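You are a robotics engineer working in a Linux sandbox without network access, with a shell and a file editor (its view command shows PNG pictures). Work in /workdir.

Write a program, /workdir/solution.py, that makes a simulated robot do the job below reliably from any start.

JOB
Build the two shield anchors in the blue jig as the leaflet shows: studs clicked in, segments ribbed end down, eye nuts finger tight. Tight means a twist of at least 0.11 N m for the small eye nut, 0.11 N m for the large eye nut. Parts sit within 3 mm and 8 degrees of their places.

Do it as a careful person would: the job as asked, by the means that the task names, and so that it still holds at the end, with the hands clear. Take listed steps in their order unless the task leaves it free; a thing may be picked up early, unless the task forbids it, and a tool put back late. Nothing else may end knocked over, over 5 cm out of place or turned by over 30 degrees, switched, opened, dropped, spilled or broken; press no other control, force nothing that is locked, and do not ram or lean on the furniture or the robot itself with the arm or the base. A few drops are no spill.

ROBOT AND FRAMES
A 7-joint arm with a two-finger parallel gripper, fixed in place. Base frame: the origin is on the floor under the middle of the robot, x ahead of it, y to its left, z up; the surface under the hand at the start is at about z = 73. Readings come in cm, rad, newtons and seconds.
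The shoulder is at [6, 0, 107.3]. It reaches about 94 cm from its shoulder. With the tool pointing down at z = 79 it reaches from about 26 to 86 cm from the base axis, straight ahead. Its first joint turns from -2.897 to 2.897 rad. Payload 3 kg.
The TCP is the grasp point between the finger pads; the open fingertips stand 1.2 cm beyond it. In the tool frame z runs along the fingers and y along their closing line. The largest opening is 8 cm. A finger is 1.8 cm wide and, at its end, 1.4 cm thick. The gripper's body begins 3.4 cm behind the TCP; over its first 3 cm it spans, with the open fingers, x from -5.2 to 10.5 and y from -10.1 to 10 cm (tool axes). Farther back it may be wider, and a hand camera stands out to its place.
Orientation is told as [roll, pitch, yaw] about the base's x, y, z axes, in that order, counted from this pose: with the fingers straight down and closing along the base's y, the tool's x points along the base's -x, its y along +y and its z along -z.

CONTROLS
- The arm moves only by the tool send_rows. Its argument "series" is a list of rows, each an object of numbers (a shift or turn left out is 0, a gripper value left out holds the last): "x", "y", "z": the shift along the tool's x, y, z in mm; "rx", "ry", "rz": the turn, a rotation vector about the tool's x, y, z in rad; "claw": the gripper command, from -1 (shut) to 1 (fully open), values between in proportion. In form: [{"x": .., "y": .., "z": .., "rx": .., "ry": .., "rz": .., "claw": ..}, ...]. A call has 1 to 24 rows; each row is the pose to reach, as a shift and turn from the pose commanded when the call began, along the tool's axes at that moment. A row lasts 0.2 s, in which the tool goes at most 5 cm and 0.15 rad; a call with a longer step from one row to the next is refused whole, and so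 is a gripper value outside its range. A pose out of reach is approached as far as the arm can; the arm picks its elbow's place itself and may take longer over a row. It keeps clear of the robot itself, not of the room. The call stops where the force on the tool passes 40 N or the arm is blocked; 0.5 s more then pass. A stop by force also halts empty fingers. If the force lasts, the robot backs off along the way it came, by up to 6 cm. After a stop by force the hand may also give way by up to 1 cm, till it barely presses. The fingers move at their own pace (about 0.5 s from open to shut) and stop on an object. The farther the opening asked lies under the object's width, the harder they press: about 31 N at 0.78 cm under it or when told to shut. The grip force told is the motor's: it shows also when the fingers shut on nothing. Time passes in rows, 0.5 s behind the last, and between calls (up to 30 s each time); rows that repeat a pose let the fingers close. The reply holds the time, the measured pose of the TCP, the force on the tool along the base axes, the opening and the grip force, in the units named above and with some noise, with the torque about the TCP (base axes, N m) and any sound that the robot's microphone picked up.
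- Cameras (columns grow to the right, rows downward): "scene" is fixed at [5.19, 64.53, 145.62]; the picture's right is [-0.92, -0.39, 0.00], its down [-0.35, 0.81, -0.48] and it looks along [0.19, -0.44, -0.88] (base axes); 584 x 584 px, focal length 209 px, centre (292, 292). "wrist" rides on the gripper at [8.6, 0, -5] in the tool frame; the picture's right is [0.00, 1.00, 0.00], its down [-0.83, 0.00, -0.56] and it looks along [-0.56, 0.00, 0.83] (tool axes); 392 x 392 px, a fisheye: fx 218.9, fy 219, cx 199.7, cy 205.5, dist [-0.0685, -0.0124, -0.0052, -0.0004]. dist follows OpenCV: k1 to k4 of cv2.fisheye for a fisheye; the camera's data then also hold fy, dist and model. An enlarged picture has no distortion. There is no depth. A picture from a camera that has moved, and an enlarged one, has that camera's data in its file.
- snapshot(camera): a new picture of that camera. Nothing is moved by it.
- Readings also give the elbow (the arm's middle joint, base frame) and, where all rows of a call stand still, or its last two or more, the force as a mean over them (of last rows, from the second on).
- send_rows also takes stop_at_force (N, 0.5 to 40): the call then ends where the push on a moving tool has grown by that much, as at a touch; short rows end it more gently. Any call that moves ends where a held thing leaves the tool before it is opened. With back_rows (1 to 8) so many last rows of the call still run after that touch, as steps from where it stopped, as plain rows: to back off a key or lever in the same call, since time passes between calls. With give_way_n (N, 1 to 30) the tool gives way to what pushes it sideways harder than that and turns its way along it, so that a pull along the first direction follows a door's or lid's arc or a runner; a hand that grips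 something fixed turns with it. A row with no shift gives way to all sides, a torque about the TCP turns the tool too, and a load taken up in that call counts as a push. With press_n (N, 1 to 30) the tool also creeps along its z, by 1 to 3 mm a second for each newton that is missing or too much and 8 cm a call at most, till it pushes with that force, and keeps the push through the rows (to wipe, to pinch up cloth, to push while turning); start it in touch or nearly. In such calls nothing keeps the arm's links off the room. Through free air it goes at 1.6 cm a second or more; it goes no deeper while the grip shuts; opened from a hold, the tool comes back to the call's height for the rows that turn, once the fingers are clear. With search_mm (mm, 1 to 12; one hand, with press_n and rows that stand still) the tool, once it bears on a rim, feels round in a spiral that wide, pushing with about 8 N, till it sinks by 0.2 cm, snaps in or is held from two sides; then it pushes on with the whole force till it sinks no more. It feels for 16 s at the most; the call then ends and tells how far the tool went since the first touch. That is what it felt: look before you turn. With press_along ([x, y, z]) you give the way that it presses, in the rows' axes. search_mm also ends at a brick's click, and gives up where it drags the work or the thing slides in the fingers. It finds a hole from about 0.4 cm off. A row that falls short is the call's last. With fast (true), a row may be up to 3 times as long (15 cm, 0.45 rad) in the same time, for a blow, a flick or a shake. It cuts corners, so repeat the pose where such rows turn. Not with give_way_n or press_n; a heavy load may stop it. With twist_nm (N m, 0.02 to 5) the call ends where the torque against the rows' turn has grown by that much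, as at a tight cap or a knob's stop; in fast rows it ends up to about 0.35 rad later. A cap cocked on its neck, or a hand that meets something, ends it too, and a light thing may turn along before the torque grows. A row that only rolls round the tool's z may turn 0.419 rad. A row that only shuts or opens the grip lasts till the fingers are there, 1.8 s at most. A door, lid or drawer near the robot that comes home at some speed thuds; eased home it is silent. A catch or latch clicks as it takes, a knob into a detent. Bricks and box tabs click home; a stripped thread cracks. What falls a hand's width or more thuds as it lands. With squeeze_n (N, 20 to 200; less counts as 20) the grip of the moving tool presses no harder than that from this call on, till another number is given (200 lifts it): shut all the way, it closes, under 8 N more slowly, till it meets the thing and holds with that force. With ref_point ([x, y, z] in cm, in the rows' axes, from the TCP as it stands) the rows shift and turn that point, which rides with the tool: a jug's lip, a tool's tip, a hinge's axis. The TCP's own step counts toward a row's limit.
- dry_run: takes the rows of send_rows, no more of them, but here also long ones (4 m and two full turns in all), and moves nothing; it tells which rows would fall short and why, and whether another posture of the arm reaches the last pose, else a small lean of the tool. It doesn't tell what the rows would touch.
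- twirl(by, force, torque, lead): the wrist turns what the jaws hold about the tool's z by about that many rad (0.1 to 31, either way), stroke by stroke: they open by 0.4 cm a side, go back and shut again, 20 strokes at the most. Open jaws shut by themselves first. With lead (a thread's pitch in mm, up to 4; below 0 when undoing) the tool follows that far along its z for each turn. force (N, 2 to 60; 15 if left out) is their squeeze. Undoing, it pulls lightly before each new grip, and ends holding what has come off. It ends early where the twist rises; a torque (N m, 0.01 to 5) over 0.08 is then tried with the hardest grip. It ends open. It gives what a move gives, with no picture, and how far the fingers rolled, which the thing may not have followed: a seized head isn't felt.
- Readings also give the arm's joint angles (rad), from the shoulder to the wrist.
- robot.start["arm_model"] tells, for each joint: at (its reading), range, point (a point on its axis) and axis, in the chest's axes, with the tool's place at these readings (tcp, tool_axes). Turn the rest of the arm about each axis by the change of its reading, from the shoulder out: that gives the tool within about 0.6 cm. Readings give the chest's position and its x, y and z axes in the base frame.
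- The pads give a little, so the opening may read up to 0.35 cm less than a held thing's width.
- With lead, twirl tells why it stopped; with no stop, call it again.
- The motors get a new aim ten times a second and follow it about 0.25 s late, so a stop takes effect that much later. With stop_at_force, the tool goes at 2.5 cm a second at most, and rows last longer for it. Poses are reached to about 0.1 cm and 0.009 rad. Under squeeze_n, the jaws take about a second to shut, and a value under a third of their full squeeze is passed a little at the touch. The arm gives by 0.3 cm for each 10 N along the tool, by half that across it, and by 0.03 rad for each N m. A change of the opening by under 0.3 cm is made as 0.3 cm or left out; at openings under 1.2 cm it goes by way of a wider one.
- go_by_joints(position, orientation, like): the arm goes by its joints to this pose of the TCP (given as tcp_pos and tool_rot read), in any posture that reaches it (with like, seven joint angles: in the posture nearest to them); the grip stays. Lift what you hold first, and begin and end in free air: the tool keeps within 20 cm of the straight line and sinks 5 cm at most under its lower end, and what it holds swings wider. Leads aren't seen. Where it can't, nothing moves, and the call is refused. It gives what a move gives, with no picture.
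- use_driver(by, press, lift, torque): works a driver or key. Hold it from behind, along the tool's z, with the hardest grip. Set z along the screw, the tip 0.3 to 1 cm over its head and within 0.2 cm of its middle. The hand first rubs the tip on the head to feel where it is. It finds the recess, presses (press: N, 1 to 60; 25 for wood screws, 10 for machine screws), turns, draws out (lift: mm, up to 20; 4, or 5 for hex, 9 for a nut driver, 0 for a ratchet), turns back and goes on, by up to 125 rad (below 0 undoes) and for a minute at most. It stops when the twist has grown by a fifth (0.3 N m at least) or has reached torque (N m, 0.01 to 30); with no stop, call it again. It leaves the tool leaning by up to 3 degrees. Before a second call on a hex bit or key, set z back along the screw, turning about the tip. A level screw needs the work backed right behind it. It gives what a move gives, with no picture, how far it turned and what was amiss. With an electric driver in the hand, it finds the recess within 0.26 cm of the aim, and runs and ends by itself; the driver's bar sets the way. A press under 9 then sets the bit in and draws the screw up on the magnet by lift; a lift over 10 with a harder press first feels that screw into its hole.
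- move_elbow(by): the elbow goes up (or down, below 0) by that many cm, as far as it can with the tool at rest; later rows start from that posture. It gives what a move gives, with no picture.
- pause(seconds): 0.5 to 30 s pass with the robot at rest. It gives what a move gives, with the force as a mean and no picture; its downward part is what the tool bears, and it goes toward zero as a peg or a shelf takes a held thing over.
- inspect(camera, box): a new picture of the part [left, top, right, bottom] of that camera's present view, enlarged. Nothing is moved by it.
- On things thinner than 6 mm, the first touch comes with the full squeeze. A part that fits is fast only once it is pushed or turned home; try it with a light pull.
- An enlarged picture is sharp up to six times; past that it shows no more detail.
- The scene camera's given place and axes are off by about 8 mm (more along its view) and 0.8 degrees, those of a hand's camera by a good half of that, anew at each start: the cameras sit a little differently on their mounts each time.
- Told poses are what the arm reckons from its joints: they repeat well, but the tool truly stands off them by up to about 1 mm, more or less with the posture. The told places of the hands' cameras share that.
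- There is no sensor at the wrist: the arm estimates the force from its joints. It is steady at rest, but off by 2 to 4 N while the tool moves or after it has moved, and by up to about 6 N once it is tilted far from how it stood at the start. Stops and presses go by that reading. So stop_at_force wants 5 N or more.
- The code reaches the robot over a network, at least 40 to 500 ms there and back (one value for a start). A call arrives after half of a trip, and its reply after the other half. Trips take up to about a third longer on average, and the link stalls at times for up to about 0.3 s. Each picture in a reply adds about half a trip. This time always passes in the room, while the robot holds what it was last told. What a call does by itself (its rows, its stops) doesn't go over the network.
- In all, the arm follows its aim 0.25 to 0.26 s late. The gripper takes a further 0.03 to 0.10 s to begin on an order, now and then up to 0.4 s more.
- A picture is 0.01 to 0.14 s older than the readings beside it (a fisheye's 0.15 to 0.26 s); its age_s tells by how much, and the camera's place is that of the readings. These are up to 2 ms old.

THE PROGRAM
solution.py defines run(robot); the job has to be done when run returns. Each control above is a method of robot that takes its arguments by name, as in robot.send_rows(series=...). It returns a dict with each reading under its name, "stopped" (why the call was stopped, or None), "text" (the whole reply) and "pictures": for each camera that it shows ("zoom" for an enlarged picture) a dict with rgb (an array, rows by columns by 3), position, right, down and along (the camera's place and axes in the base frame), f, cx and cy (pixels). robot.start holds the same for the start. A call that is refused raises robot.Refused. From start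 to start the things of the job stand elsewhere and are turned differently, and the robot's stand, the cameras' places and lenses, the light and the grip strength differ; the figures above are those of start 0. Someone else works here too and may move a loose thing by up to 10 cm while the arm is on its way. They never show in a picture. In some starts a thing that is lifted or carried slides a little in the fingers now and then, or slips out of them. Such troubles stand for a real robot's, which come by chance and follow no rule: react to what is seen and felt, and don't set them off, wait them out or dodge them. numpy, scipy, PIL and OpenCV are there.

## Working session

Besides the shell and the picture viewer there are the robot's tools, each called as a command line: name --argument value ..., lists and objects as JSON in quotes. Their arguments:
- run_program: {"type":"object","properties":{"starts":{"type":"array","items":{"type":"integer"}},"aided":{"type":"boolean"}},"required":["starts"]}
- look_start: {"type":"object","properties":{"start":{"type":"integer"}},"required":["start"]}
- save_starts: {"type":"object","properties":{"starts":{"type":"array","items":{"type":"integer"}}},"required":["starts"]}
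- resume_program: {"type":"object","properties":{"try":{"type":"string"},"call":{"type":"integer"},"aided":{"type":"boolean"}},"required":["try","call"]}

Start 0 reads:
t: 0.0
tcp_pos: [40.77, 29.44, 109.38]
tool_rot: [0.0, 0.0, 0.0]
wrist_force: [0.0, 0.0, 0.0]
moment: [0.0, 0.0, 0.0]
gripper_width: 8.01
grip_force: 0.0
joint angles: [0.677, -0.293, 0.023, 2.33, 0.009, 1.105, 0.696]
elbow: [4.91, -0.6, 139.9]
chest position: [0.01, 0.01, 107.31]
chest axes: [[1.0, -0.0002, 0.0], [0.0002, 1.0, 0.0], [0.0, 0.0, 1.0]]
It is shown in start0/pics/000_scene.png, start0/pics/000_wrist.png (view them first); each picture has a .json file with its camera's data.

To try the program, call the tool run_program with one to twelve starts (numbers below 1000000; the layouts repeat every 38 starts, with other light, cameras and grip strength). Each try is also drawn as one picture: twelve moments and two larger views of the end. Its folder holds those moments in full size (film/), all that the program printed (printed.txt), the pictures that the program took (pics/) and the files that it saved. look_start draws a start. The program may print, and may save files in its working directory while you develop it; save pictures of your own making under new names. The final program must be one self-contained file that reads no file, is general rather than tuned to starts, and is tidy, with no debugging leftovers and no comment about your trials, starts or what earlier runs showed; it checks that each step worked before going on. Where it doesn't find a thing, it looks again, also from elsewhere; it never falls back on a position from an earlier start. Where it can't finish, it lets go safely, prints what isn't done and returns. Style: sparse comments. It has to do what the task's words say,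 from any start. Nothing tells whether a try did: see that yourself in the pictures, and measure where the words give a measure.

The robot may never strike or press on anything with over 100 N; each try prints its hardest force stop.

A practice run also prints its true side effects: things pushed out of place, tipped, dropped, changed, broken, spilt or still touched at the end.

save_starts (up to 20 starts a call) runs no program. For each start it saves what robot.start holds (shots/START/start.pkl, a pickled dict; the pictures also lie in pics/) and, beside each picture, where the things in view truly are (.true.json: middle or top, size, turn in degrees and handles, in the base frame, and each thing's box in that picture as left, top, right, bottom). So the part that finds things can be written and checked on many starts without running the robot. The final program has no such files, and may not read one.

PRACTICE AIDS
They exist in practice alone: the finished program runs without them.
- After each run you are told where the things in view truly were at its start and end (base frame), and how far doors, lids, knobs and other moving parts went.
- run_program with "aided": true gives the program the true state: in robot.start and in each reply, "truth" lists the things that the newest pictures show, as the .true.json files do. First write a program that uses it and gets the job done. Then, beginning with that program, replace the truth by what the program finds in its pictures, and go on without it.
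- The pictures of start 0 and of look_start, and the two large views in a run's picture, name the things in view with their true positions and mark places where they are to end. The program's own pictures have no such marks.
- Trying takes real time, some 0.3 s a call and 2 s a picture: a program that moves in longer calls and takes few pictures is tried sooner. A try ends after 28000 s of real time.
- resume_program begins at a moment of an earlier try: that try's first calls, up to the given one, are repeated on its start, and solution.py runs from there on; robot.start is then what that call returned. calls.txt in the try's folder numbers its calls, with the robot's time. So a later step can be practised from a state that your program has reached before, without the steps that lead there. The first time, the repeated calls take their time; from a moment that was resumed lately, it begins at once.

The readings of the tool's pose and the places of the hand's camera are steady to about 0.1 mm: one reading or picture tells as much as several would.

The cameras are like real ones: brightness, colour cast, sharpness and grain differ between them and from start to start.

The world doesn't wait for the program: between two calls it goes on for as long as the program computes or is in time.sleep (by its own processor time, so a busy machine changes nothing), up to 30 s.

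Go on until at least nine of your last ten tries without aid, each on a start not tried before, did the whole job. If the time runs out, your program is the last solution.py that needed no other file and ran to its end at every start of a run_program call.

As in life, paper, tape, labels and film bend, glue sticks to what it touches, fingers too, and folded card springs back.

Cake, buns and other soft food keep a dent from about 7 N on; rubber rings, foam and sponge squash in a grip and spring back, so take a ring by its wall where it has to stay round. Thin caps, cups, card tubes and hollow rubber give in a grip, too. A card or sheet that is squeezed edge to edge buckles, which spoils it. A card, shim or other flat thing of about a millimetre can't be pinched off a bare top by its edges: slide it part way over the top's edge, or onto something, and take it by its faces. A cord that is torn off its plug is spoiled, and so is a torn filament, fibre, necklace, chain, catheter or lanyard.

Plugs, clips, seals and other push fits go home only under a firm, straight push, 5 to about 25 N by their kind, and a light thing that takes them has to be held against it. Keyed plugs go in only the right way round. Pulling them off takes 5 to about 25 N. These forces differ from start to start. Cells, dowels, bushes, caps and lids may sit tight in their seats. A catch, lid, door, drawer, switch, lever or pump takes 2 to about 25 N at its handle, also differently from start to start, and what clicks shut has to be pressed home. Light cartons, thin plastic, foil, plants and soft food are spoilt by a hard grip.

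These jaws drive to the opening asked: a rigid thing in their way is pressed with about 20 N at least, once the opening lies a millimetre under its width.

```bash
cd /workdir; ls -laR . | head -50; cat start0/pics/*.json; nproc; free -g; python3 -c "import cv2, scipy, numpy; print(cv2.__version__, scipy.__version__, numpy.__version__)"
```

```text
.:
total 16
drwxr-xr-x  4 agent agent 4096 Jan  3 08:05 .
drwxr-xr-x 22 root  root  4096 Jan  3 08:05 ..
drwxr-xr-x  2 agent agent 4096 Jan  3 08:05 pics
drwxr-xr-x  3 agent agent 4096 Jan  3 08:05 start0

./pics:
total 8
drwxr-xr-x 2 agent agent 4096 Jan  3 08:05 .
drwxr-xr-x 4 agent agent 4096 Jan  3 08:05 ..

./start0:
total 12
drwxr-xr-x 3 agent agent 4096 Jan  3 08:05 .
drwxr-xr-x 4 agent agent 4096 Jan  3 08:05 ..
drwxr-xr-x 2 agent agent 4096 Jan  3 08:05 pics

./start0/pics:
total 716
drwxr-xr-x 2 agent agent   4096 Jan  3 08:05 .
drwxr-xr-x 3 agent agent   4096 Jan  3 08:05 ..
-rw-r--r-- 1 agent agent    196 Jan  1  1970 000_scene.json
-rw-r--r-- 1 agent agent 504581 Jan  1  1970 000_scene.png
-rw-r--r-- 1 agent agent    273 Jan  1  1970 000_wrist.json
-rw-r--r-- 1 agent agent 206366 Jan  1  1970 000_wrist.png
{"position": [5.19, 64.53, 145.62], "right": [-0.9192, -0.3937, 0.0], "down": [-0.3457, 0.8073, -0.4783], "along": [0.1883, -0.4397, -0.8782], "f": 209.3, "cx": 292.0, "cy": 292.0, "age_s": 0.113}{"position": [32.19, 29.55, 114.41], "right": [-0.0014, 1.0, -0.0002], "down": [0.8266, 0.0013, 0.5629], "along": [0.5629, 0.0006, -0.8266], "f": 218.9, "cx": 199.7, "cy": 205.5, "fy": 219.0, "dist": [-0.0685, -0.0124, -0.0052, -0.0004], "model": "fisheye", "age_s": 0.211}2
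               total        used        free      shared  buff/cache   available
Mem:               3           0           3           0           0           3
Swap:              0           0           0
4.12.0 1.16.1 2.3.5
```

View /workdir/start0/pics/000_scene.png

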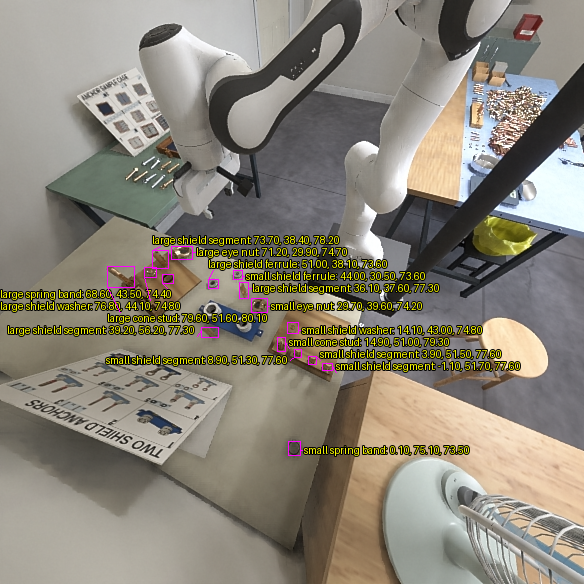

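View /workdir/start0/pics/000_wrist.png

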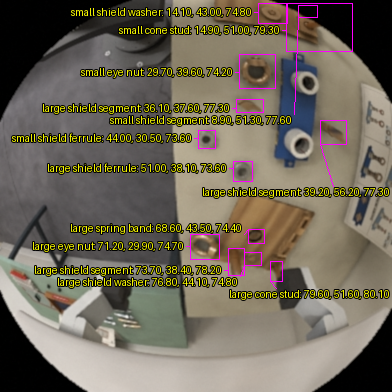

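save_starts --starts '[0,1,2,3,4,5,6,7,8,9,10,11,12,13,14,15,16,17,18,19]'

```text
shots/0: start.pkl, pics/000_scene.true.json, pics/000_wrist.true.json
shots/1: start.pkl, pics/000_scene.true.json, pics/000_wrist.true.json
shots/2: start.pkl, pics/000_scene.true.json, pics/000_wrist.true.json
shots/3: start.pkl, pics/000_scene.true.json, pics/000_wrist.true.json
shots/4: start.pkl, pics/000_scene.true.json, pics/000_wrist.true.json
shots/5: start.pkl, pics/000_scene.true.json, pics/000_wrist.true.json
shots/6: start.pkl, pics/000_scene.true.json, pics/000_wrist.true.json
shots/7: start.pkl, pics/000_scene.true.json, pics/000_wrist.true.json
shots/8: start.pkl, pics/000_scene.true.json, pics/000_wrist.true.json
shots/9: start.pkl, pics/000_scene.true.json, pics/000_wrist.true.json
shots/10: start.pkl, pics/000_scene.true.json, pics/000_wrist.true.json
shots/11: start.pkl, pics/000_scene.true.json, pics/000_wrist.true.json
shots/12: start.pkl, pics/000_scene.true.json, pics/000_wrist.true.json
shots/13: start.pkl, pics/000_scene.true.json, pics/000_wrist.true.json
shots/14: start.pkl, pics/000_scene.true.json, pics/000_wrist.true.json
shots/15: start.pkl, pics/000_scene.true.json, pics/000_wrist.true.json
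shots/16: start.pkl, pics/000_scene.true.json, pics/000_wrist.true.json
shots/17: start.pkl, pics/000_scene.true.json, pics/000_wrist.true.json
shots/18: start.pkl, pics/000_scene.true.json, pics/000_wrist.true.json
shots/19: start.pkl, pics/000_scene.true.json, pics/000_wrist.true.json
```

```bash
cd /workdir; ls -R shots/0; cat shots/0/pics/*scene.true.json; python3 -c "
import pickle
d=pickle.load(open('shots/0/start.pkl','rb'))
for k,v in d.items():
    if k!='pictures': print(k,v)
for k,v in d['pictures'].items():
    print(k,{a:(b if a!='rgb' else b.shape) for a,b in v.items()})
"
```

```text
shots/0:
pics
start.pkl

shots/0/pics:
000_scene.json
000_scene.png
000_scene.true.json
000_wrist.json
000_wrist.png
000_wrist.true.json
{"time_s": 0.0, "things": [{"name": "small shield segment", "centre": [-1.1, 51.7, 77.6], "size": [2.6, 1.0, 7.4], "yaw": -2.0, "tilt": 0, "foot_top_z": [73.9, 81.3], "box": [322, 363, 332, 370]}, {"name": "small shield segment", "centre": [3.9, 51.5, 77.6], "size": [2.6, 1.0, 7.4], "yaw": -2.0, "tilt": 0, "foot_top_z": [73.9, 81.3], "box": [308, 356, 316, 364]}, {"name": "small shield segment", "centre": [8.9, 51.3, 77.6], "size": [2.6, 1.0, 7.4], "yaw": -2.0, "tilt": 0, "foot_top_z": [73.9, 81.3], "box": [294, 349, 301, 357]}, {"name": "small spring band", "centre": [0.1, 75.1, 73.5], "size": [3.3, 3.3, 1.0], "yaw": -161.0, "tilt": 0, "foot_top_z": [73.0, 74.0], "box": [288, 441, 300, 455]}, {"name": "small shield ferrule", "centre": [44.0, 30.5, 73.6], "size": [3.2, 3.2, 1.2], "yaw": 108.0, "tilt": 0, "foot_top_z": [73.0, 74.2], "box": [233, 270, 242, 279]}, {"name": "small shield washer", "centre": [14.1, 43.0, 74.8], "size": [4.0, 4.0, 0.3], "yaw": -2.0, "tilt": 0, "foot_top_z": [74.7, 75.0], "box": [287, 322, 298, 333]}, {"name": "large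 shield segment", "centre": [36.1, 37.6, 77.3], "size": [3.1, 1.2, 8.6], "yaw": 93.0, "tilt": 0, "foot_top_z": [73.0, 81.6], "box": [239, 282, 248, 298]}, {"name": "large shield segment", "centre": [39.2, 56.2, 77.3], "size": [3.1, 1.2, 8.6], "yaw": -148.0, "tilt": 0, "foot_top_z": [73.0, 81.6], "box": [201, 327, 218, 337]}, {"name": "large shield segment", "centre": [73.7, 38.4, 78.2], "size": [3.1, 1.2, 8.6], "yaw": 94.0, "tilt": 0, "foot_top_z": [73.9, 82.5], "box": [152, 250, 168, 268]}, {"name": "large spring band", "centre": [68.6, 43.5, 74.4], "size": [3.9, 3.9, 1.0], "yaw": -138.0, "tilt": 0, "foot_top_z": [73.9, 74.9], "box": [162, 274, 173, 283]}, {"name": "large shield ferrule", "centre": [51.0, 38.1, 73.6], "size": [3.8, 3.8, 1.2], "yaw": 33.0, "tilt": 0, "foot_top_z": [73.0, 74.2], "box": [208, 279, 218, 288]}, {"name": "large shield washer", "centre": [76.8, 44.1, 74.8], "size": [4.6, 4.6, 0.3], "yaw": -16.0, "tilt": 0, "foot_top_z": [74.7, 75.0], "box": [144, 267, 156, 277]}, {"name": "small cone stud", "centre": [14.9, 51.0, 79.3], "size": [2.4, 2.4, 10.8], "yaw": -2.0, "tilt": 0, "foot_top_z": [73.9, 84.7], "box": [277, 337, 285, 351]}, {"name": "small eye nut", "centre": [29.7, 39.6, 74.2], "size": [6.3, 3.5, 6.0], "yaw": 97.0, "tilt": 106, "foot_top_z": [71.7, 76.8], "box": [251, 298, 267, 312]}, {"name": "large cone stud", "centre": [79.6, 51.6, 80.1], "size": [3.0, 3.0, 12.3], "yaw": -16.0, "tilt": 0, "foot_top_z": [73.9, 86.2], "box": [107, 266, 134, 287]}, {"name": "large eye nut", "centre": [71.2, 29.9, 74.7], "size": [7.8, 4.4, 7.5], "yaw": -17.0, "tilt": 110, "foot_top_z": [71.3, 78.1], "box": [171, 246, 192, 259]}]}stopped None
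text t: 0.0
tcp_pos: [40.77, 29.44, 109.38]
tool_rot: [0.0, 0.0, 0.0]
wrist_force: [0.0, 0.0, 0.0]
moment: [0.0, 0.0, 0.0]
gripper_width: 8.01
grip_force: 0.0
joint angles: [0.677, -0.293, 0.023, 2.33, 0.009, 1.105, 0.696]
elbow: [4.91, -0.6, 139.9]
chest position: [0.01, 0.01, 107.31]
chest axes: [[1.0, -0.0002, 0.0], [0.0002, 1.0, 0.0], [0.0, 0.0, 1.0]]
t 0.0
tcp_pos [40.77, 29.44, 109.38]
tool_rot [0.0, 0.0, 0.0]
wrist_force [0.0, 0.0, 0.0]
moment [0.0, 0.0, 0.0]
gripper_width 8.01
grip_force 0.0
joint angles [0.677, -0.293, 0.023, 2.33, 0.009, 1.105, 0.696]
elbow [4.91, -0.6, 139.9]
chest position [0.01, 0.01, 107.31]
chest axes [[1.0, -0.0002, 0.0], [0.0002, 1.0, 0.0], [0.0, 0.0, 1.0]]
arm_model {'at': [0.67754, -0.29391, 0.02339, 2.32949, 0.00785, 1.10549, 0.69691], 'range': [[-2.86234, 2.86234], [-1.72788, 1.72788], [-2.86234, 2.86234], [0.10472, 3.03687], [-2.86234, 2.86234], [-0.57596, 3.12414], [-3.64774, 2.07694]], 'point': [[6.0, 0.0, 0.0], [6.0, 0.0, 0.0], [-1.13, -5.74, 30.25], [4.9, -0.64, 32.63], [34.03, 23.8, 22.79], [34.03, 23.8, 22.79], [40.78, 29.45, 12.09]], 'axis': [[0.0, 0.0, 1.0], [-0.6268, 0.7792, 0.0], [-0.2257, -0.1816, 0.9571], [-0.6441, 0.7649, -0.0068], [0.6857, 0.5734, -0.4483], [-0.6414, 0.7672, 0.0002], [0.0001, 0.0004, -1.0]], 'slides': [False, False, False, False, False, False, False], 'tcp': [40.78, 29.45, 2.09], 'tool_axes': [[-1.0, 0.0006, -0.0001], [0.0006, 1.0, 0.0004], [0.0001, 0.0004, -1.0]]}
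scene {'position': array([  5.19,  64.53, 145.62]), 'right': array([-0.9192, -0.3937,  0.    ]), 'down': array([-0.3457,  0.8073, -0.4783]), 'along': array([ 0.1883, -0.4397, -0.8782]), 'f': 209.3, 'cx': 292.0, 'cy': 292.0, 'age_s': 0.113, 'rgb': (584, 584, 3)}
wrist {'position': array([ 32.19,  29.55, 114.41]), 'right': array([-1.4e-03,  1.0e+00, -2.0e-04]), 'down': array([0.8266, 0.0013, 0.5629]), 'along': array([ 5.629e-01,  6.000e-04, -8.266e-01]), 'f': 218.9, 'cx': 199.7, 'cy': 205.5, 'fy': 219.0, 'dist': array([-0.0685, -0.0124, -0.0052, -0.0004]), 'model': 'fisheye', 'age_s': 0.211, 'rgb': (392, 392, 3)}
```

save_starts --starts '[20,21,22,23,24,25,26,27,28,29,30,31,32,33,34,35,36,37]'

```text
shots/20: start.pkl, pics/000_scene.true.json, pics/000_wrist.true.json
shots/21: start.pkl, pics/000_scene.true.json, pics/000_wrist.true.json
shots/22: start.pkl, pics/000_scene.true.json, pics/000_wrist.true.json
shots/23: start.pkl, pics/000_scene.true.json, pics/000_wrist.true.json
shots/24: start.pkl, pics/000_scene.true.json, pics/000_wrist.true.json
shots/25: start.pkl, pics/000_scene.true.json, pics/000_wrist.true.json
shots/26: start.pkl, pics/000_scene.true.json, pics/000_wrist.true.json
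shots/27: start.pkl, pics/000_scene.true.json, pics/000_wrist.true.json
shots/28: start.pkl, pics/000_scene.true.json, pics/000_wrist.true.json
shots/29: start.pkl, pics/000_scene.true.json, pics/000_wrist.true.json
shots/30: start.pkl, pics/000_scene.true.json, pics/000_wrist.true.json
shots/31: start.pkl, pics/000_scene.true.json, pics/000_wrist.true.json
shots/32: start.pkl, pics/000_scene.true.json, pics/000_wrist.true.json
shots/33: start.pkl, pics/000_scene.true.json, pics/000_wrist.true.json
shots/34: start.pkl, pics/000_scene.true.json, pics/000_wrist.true.json
shots/35: start.pkl, pics/000_scene.true.json, pics/000_wrist.true.json
shots/36: start.pkl, pics/000_scene.true.json, pics/000_wrist.true.json
shots/37: start.pkl, pics/000_scene.true.json, pics/000_wrist.true.json
```

```bash
cd /workdir; cat > solution.py <<'E'
def run(robot):
    print(robot.start.get('truth'))
    for box in ([0,330,240,480],[0,340,120,460],[100,340,240,480],[190,280,280,370],[90,230,200,340],[260,300,350,390]):
        r=robot.inspect(camera='scene',box=box)
        print(r['text'])
        print({k:(v if k!='rgb' else v.shape) for k,v in r['pictures']['zoom'].items()})
    for box in ([240,50,350,160],[190,190,310,310]):
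        r=robot.inspect(camera='wrist',box=box)
        print(r['text'])
        print({k:(v if k!='rgb' else v.shape) for k,v in r['pictures']['zoom'].items()})
E
```

```text
(no output)
```

run_program --starts '[0]' --aided true

```text
start 0: the program ran to its end; ended at 2 s after 8 calls; force stops 0; side effects: none; picture: runs/003_start0/film.png
truly, at the start (base frame, cm): small shield segment middle [-1.1, 51.7, 77.6], turned -2.0 degrees; small shield segment middle [3.9, 51.5, 77.6], turned -2.0 degrees; small shield segment middle [8.9, 51.3, 77.6], turned -2.0 degrees; small spring band middle [0.1, 75.1, 73.5], turned -161.0 degrees; small shield ferrule middle [44.0, 30.5, 73.6], turned 108.0 degrees; small shield washer middle [14.1, 43.0, 74.8], turned -2.0 degrees; large shield segment middle [36.1, 37.6, 77.3], turned 93.0 degrees; large shield segment middle [39.2, 56.2, 77.3], turned -148.0 degrees; large shield segment middle [73.7, 38.4, 78.2], turned 94.0 degrees; large spring band middle [68.6, 43.5, 74.4], turned -138.0 degrees; large shield ferrule middle [51.0, 38.1, 73.6], turned 33.0 degrees; large shield washer middle [76.8, 44.1, 74.8], turned -16.0 degrees; small cone stud middle [14.9, 51.0, 79.3], turned -2.0 degrees; small eye nut middle [29.7, 39.6, 74.2], turned 97.0 degrees; large cone stud middle [79.6, 51.6, 80.1], turned -16.0 degrees; large eye nut middle [71.2, 29.9, 74.7], turned -17.0 degrees
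truly, at the end (base frame, cm): small shield segment middle [-1.1, 51.7, 77.6], turned -2.0 degrees; small shield segment middle [3.9, 51.5, 77.6], turned -2.0 degrees; small shield segment middle [8.9, 51.3, 77.6], turned -2.0 degrees; small spring band middle [0.1, 75.1, 73.5], turned -161.0 degrees; small shield ferrule middle [44.0, 30.5, 73.6], turned 108.0 degrees; small shield washer middle [14.1, 43.0, 74.8], turned -2.0 degrees; large shield segment middle [36.1, 37.6, 77.3], turned 93.0 degrees; large shield segment middle [39.2, 56.2, 77.3], turned -148.0 degrees; large shield segment middle [73.7, 38.4, 78.2], turned 94.0 degrees; large spring band middle [68.6, 43.5, 74.4], turned -138.0 degrees; large shield ferrule middle [51.0, 38.1, 73.6], turned 33.0 degrees; large shield washer middle [76.8, 44.1, 74.8], turned -16.0 degrees; small cone stud middle [14.9, 51.0, 79.3], turned -2.0 degrees; small eye nut middle [29.7, 39.6, 74.2], turned 97.0 degrees; large cone stud middle [79.6, 51.6, 80.1], turned -16.0 degrees; large eye nut middle [71.2, 29.9, 74.7], turned -17.0 degrees
4.4, 7.5], 'yaw': -17.0, 'tilt': 110, 'foot_top_z': [71.3, 78.1]}]
2.43 times; it has an f, cx and cy of its own
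{'position': array([  5.19,  64.53, 145.62]), 'right': array([-0.9192, -0.3937,  0.    ]), 'down': array([-0.3457,  0.8073, -0.4783]), 'along': array([ 0.1883, -0.4397, -0.8782]), 'f': 509.2, 'cx': 710.5, 'cy': 17.0, 'age_s': 0.1, 'rgb': (584, 584, 3)}
4.87 times; it has an f, cx and cy of its own
{'position': array([  5.19,  64.53, 145.62]), 'right': array([-0.9192, -0.3937,  0.    ]), 'down': array([-0.3457,  0.8073, -0.4783]), 'along': array([ 0.1883, -0.4397, -0.8782]), 'f': 1018.4, 'cx': 1421.1, 'cy': -233.6, 'age_s': 0.09, 'rgb': (584, 584, 3)}
4.17 times; it has an f, cx and cy of its own
{'position': array([  5.19,  64.53, 145.62]), 'right': array([-0.9192, -0.3937,  0.    ]), 'down': array([-0.3457,  0.8073, -0.4783]), 'along': array([ 0.1883, -0.4397, -0.8782]), 'f': 872.9, 'cx': 800.9, 'cy': -200.2, 'age_s': 0.106, 'rgb': (584, 584, 3)}
6.49 times; it has an f, cx and cy of its own
{'position': array([  5.19,  64.53, 145.62]), 'right': array([-0.9192, -0.3937,  0.    ]), 'down': array([-0.3457,  0.8073, -0.4783]), 'along': array([ 0.1883, -0.4397, -0.8782]), 'f': 1357.8, 'cx': 661.9, 'cy': 77.9, 'age_s': 0.11, 'rgb': (584, 584, 3)}
5.31 times; it has an f, cx and cy of its own
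{'position': array([  5.19,  64.53, 145.62]), 'right': array([-0.9192, -0.3937,  0.    ]), 'down': array([-0.3457,  0.8073, -0.4783]), 'along': array([ 0.1883, -0.4397, -0.8782]), 'f': 1110.9, 'cx': 1072.4, 'cy': 329.2, 'age_s': 0.103, 'rgb': (584, 584, 3)}
6.49 times; it has an f, cx and cy of its own
{'position': array([  5.19,  64.53, 145.62]), 'right': array([-0.9192, -0.3937,  0.    ]), 'down': array([-0.3457,  0.8073, -0.4783]), 'along': array([ 0.1883, -0.4397, -0.8782]), 'f': 1357.8, 'cx': 207.6, 'cy': -51.9, 'age_s': 0.106, 'rgb': (584, 584, 3)}
1.42 times; it has an f, cx and cy of its own
{'position': array([ 32.19,  29.56, 114.41]), 'right': array([-1.5e-03,  1.0e+00, -2.0e-04]), 'down': array([0.8266, 0.0014, 0.5629]), 'along': array([ 5.629e-01,  6.000e-04, -8.266e-01]), 'f': 311.1, 'cx': -55.5, 'cy': 458.5, 'age_s': 0.22, 'rgb': (392, 392, 3)}
2.60 times; it has an f, cx and cy of its own
{'position': array([ 32.19,  29.56, 114.41]), 'right': array([-1.6e-03,  1.0e+00, -2.0e-04]), 'down': array([0.8266, 0.0014, 0.5629]), 'along': array([ 5.629e-01,  7.000e-04, -8.266e-01]), 'f': 568.8, 'cx': 27.7, 'cy': 45.9, 'age_s': 0.227, 'rgb': (392, 392, 3)}
```

```bash
cd /workdir; ls -R runs/003_start0; cat runs/003_start0/printed.txt | head -3; cat runs/003_start0/calls.txt
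```

```text
runs/003_start0:
calls.txt
film
film.png
pics
printed.txt
solution.py

runs/003_start0/film:
00_0s.png
01_0s.png
02_0s.png
03_0s.png
04_0s.png
05_0s.png
06_2s.png
07_2s.png
08_2s.png
09_2s.png
10_2s.png
11_2s.png

runs/003_start0/pics:
000_scene.json
000_scene.png
000_wrist.json
000_wrist.png
001_zoom.json
001_zoom.png
002_zoom.json
002_zoom.png
003_zoom.json
003_zoom.png
004_zoom.json
004_zoom.png
005_zoom.json
005_zoom.png
006_zoom.json
006_zoom.png
007_zoom.json
007_zoom.png
008_zoom.json
008_zoom.png
[{'name': 'small shield segment', 'centre': [-1.1, 51.7, 77.6], 'size': [2.6, 1.0, 7.4], 'yaw': -2.0, 'tilt': 0, 'foot_top_z': [73.9, 81.3]}, {'name': 'small shield segment', 'centre': [3.9, 51.5, 77.6], 'size': [2.6, 1.0, 7.4], 'yaw': -2.0, 'tilt': 0, 'foot_top_z': [73.9, 81.3]}, {'name': 'small shield segment', 'centre': [8.9, 51.3, 77.6], 'size': [2.6, 1.0, 7.4], 'yaw': -2.0, 'tilt': 0, 'foot_top_z': [73.9, 81.3]}, {'name': 'small spring band', 'centre': [0.1, 75.1, 73.5], 'size': [3.3, 3.3, 1.0], 'yaw': -161.0, 'tilt': 0, 'foot_top_z': [73.0, 74.0]}, {'name': 'small shield ferrule', 'centre': [44.0, 30.5, 73.6], 'size': [3.2, 3.2, 1.2], 'yaw': 108.0, 'tilt': 0, 'foot_top_z': [73.0, 74.2]}, {'name': 'small shield washer', 'centre': [14.1, 43.0, 74.8], 'size': [4.0, 4.0, 0.3], 'yaw': -2.0, 'tilt': 0, 'foot_top_z': [74.7, 75.0]}, {'name': 'large shield segment', 'centre': [36.1, 37.6, 77.3], 'size': [3.1, 1.2, 8.6], 'yaw': 93.0, 'tilt': 0, 'foot_top_z': [73.0, 81.6]}, {'name': 'large shield segment', 'centre': [39.2, 56.2, 77.3], 'size': [3.1, 1.2, 8.6], 'yaw': -148.0, 'tilt': 0, 'foot_top_z': [73.0, 81.6]}, {'name': 'large shield segment', 'centre': [73.7, 38.4, 78.2], 'size': [3.1, 1.2, 8.6], 'yaw': 94.0, 'tilt': 0, 'foot_top_z': [73.9, 82.5]}, {'name': 'large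 spring band', 'centre': [68.6, 43.5, 74.4], 'size': [3.9, 3.9, 1.0], 'yaw': -138.0, 'tilt': 0, 'foot_top_z': [73.9, 74.9]}, {'name': 'large shield ferrule', 'centre': [51.0, 38.1, 73.6], 'size': [3.8, 3.8, 1.2], 'yaw': 33.0, 'tilt': 0, 'foot_top_z': [73.0, 74.2]}, {'name': 'large shield washer', 'centre': [76.8, 44.1, 74.8], 'size': [4.6, 4.6, 0.3], 'yaw': -16.0, 'tilt': 0, 'foot_top_z': [74.7, 75.0]}, {'name': 'small cone stud', 'centre': [14.9, 51.0, 79.3], 'size': [2.4, 2.4, 10.8], 'yaw': -2.0, 'tilt': 0, 'foot_top_z': [73.9, 84.7]}, {'name': 'small eye nut', 'centre': [29.7, 39.6, 74.2], 'size': [6.3, 3.5, 6.0], 'yaw': 97.0, 'tilt': 106, 'foot_top_z': [71.7, 76.8]}, {'name': 'large cone stud', 'centre': [79.6, 51.6, 80.1], 'size': [3.0, 3.0, 12.3], 'yaw': -16.0, 'tilt': 0, 'foot_top_z': [73.9, 86.2]}, {'name': 'large eye nut', 'centre': [71.2, 29.9, 74.7], 'size': [7.8, 4.4, 7.5], 'yaw': -17.0, 'tilt': 110, 'foot_top_z': [71.3, 78.1]}]
2.43 times; it has an f, cx and cy of its own
{'position': array([  5.19,  64.53, 145.62]), 'right': array([-0.9192, -0.3937,  0.    ]), 'down': array([-0.3457,  0.8073, -0.4783]), 'along': array([ 0.1883, -0.4397, -0.8782]), 'f': 509.2, 'cx': 710.5, 'cy': 17.0, 'age_s': 0.1, 'rgb': (584, 584, 3)}
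1 0.1 s inspect
2 0.4 s inspect
3 0.7 s inspect
4 0.9 s inspect
5 1.2 s inspect
6 1.5 s inspect
7 1.7 s inspect
8 1.9 s inspect
```

View /workdir/runs/003_start0/film.png

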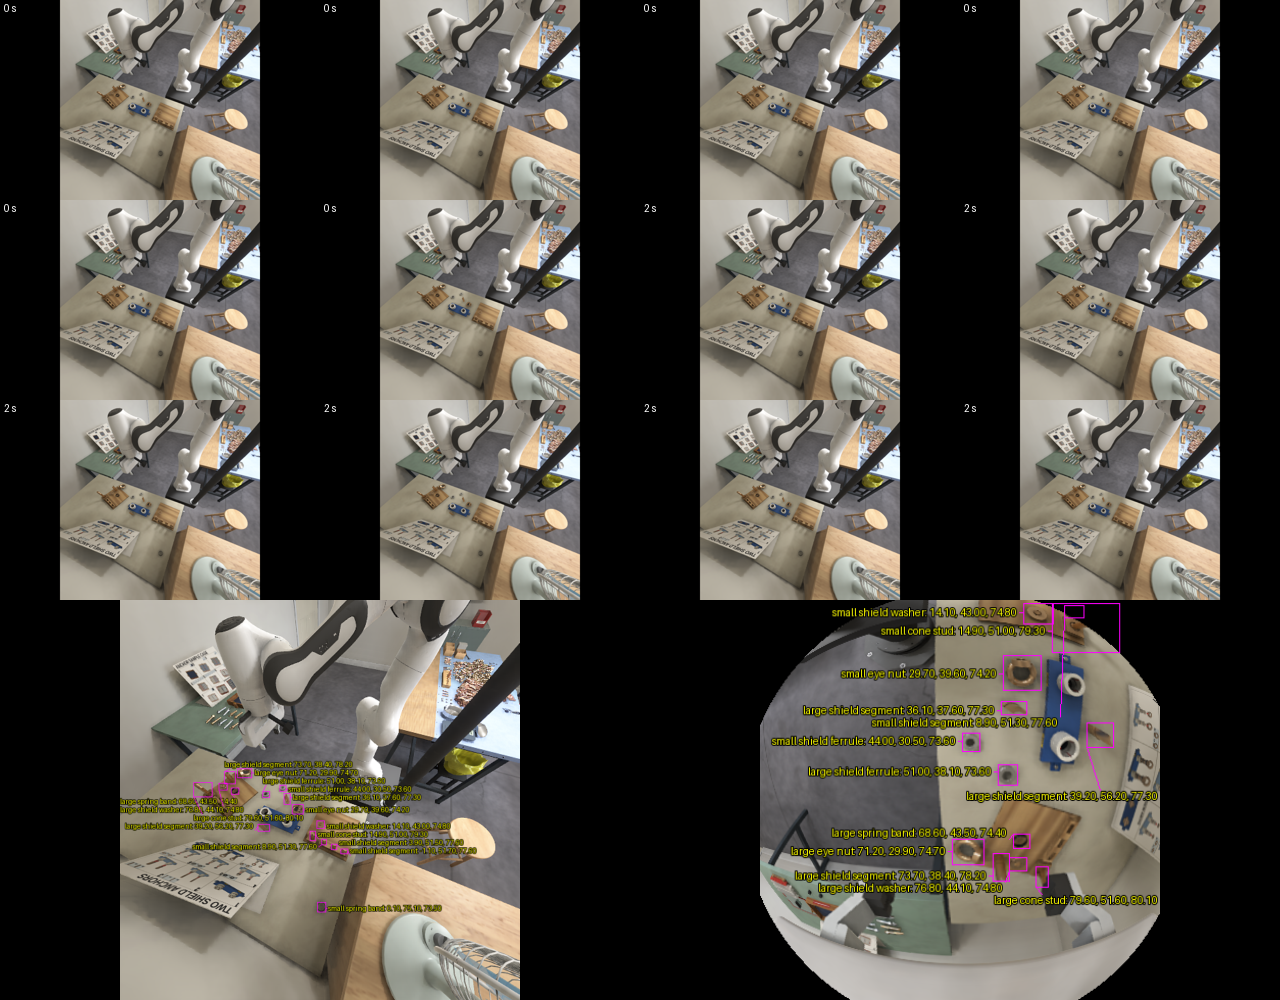

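```bash
cd /workdir; mkdir -p tmp; cat > mont.py <<'E'
import sys,cv2,numpy as np
def mont(ims,cols,size=None):
    ims=[cv2.imread(i) if isinstance(i,str) else i for i in ims]
    if size: ims=[cv2.resize(i,(size,int(size*i.shape[0]/i.shape[1])),interpolation=cv2.INTER_AREA if size<i.shape[1] else cv2.INTER_CUBIC) for i in ims]
    h=max(i.shape[0] for i in ims);w=max(i.shape[1] for i in ims)
    rows=(len(ims)+cols-1)//cols
    o=np.zeros((rows*h,cols*w,3),np.uint8)
    for k,i in enumerate(ims): o[k//cols*h:k//cols*h+i.shape[0],k%cols*w:k%cols*w+i.shape[1]]=i
    return o
if __name__=='__main__':
    cv2.imwrite(sys.argv[1],mont(sys.argv[4:],int(sys.argv[2]),int(sys.argv[3])))
E
python3 -c "
import cv2
from mont import mont
p='runs/003_start0/pics/'
ims=[cv2.imread(p+'%03d_zoom.png'%i)[::-1,::-1] for i in range(1,7)]
cv2.imwrite('tmp/a.png',mont(ims,3))
"
```

```text
(no output)
```

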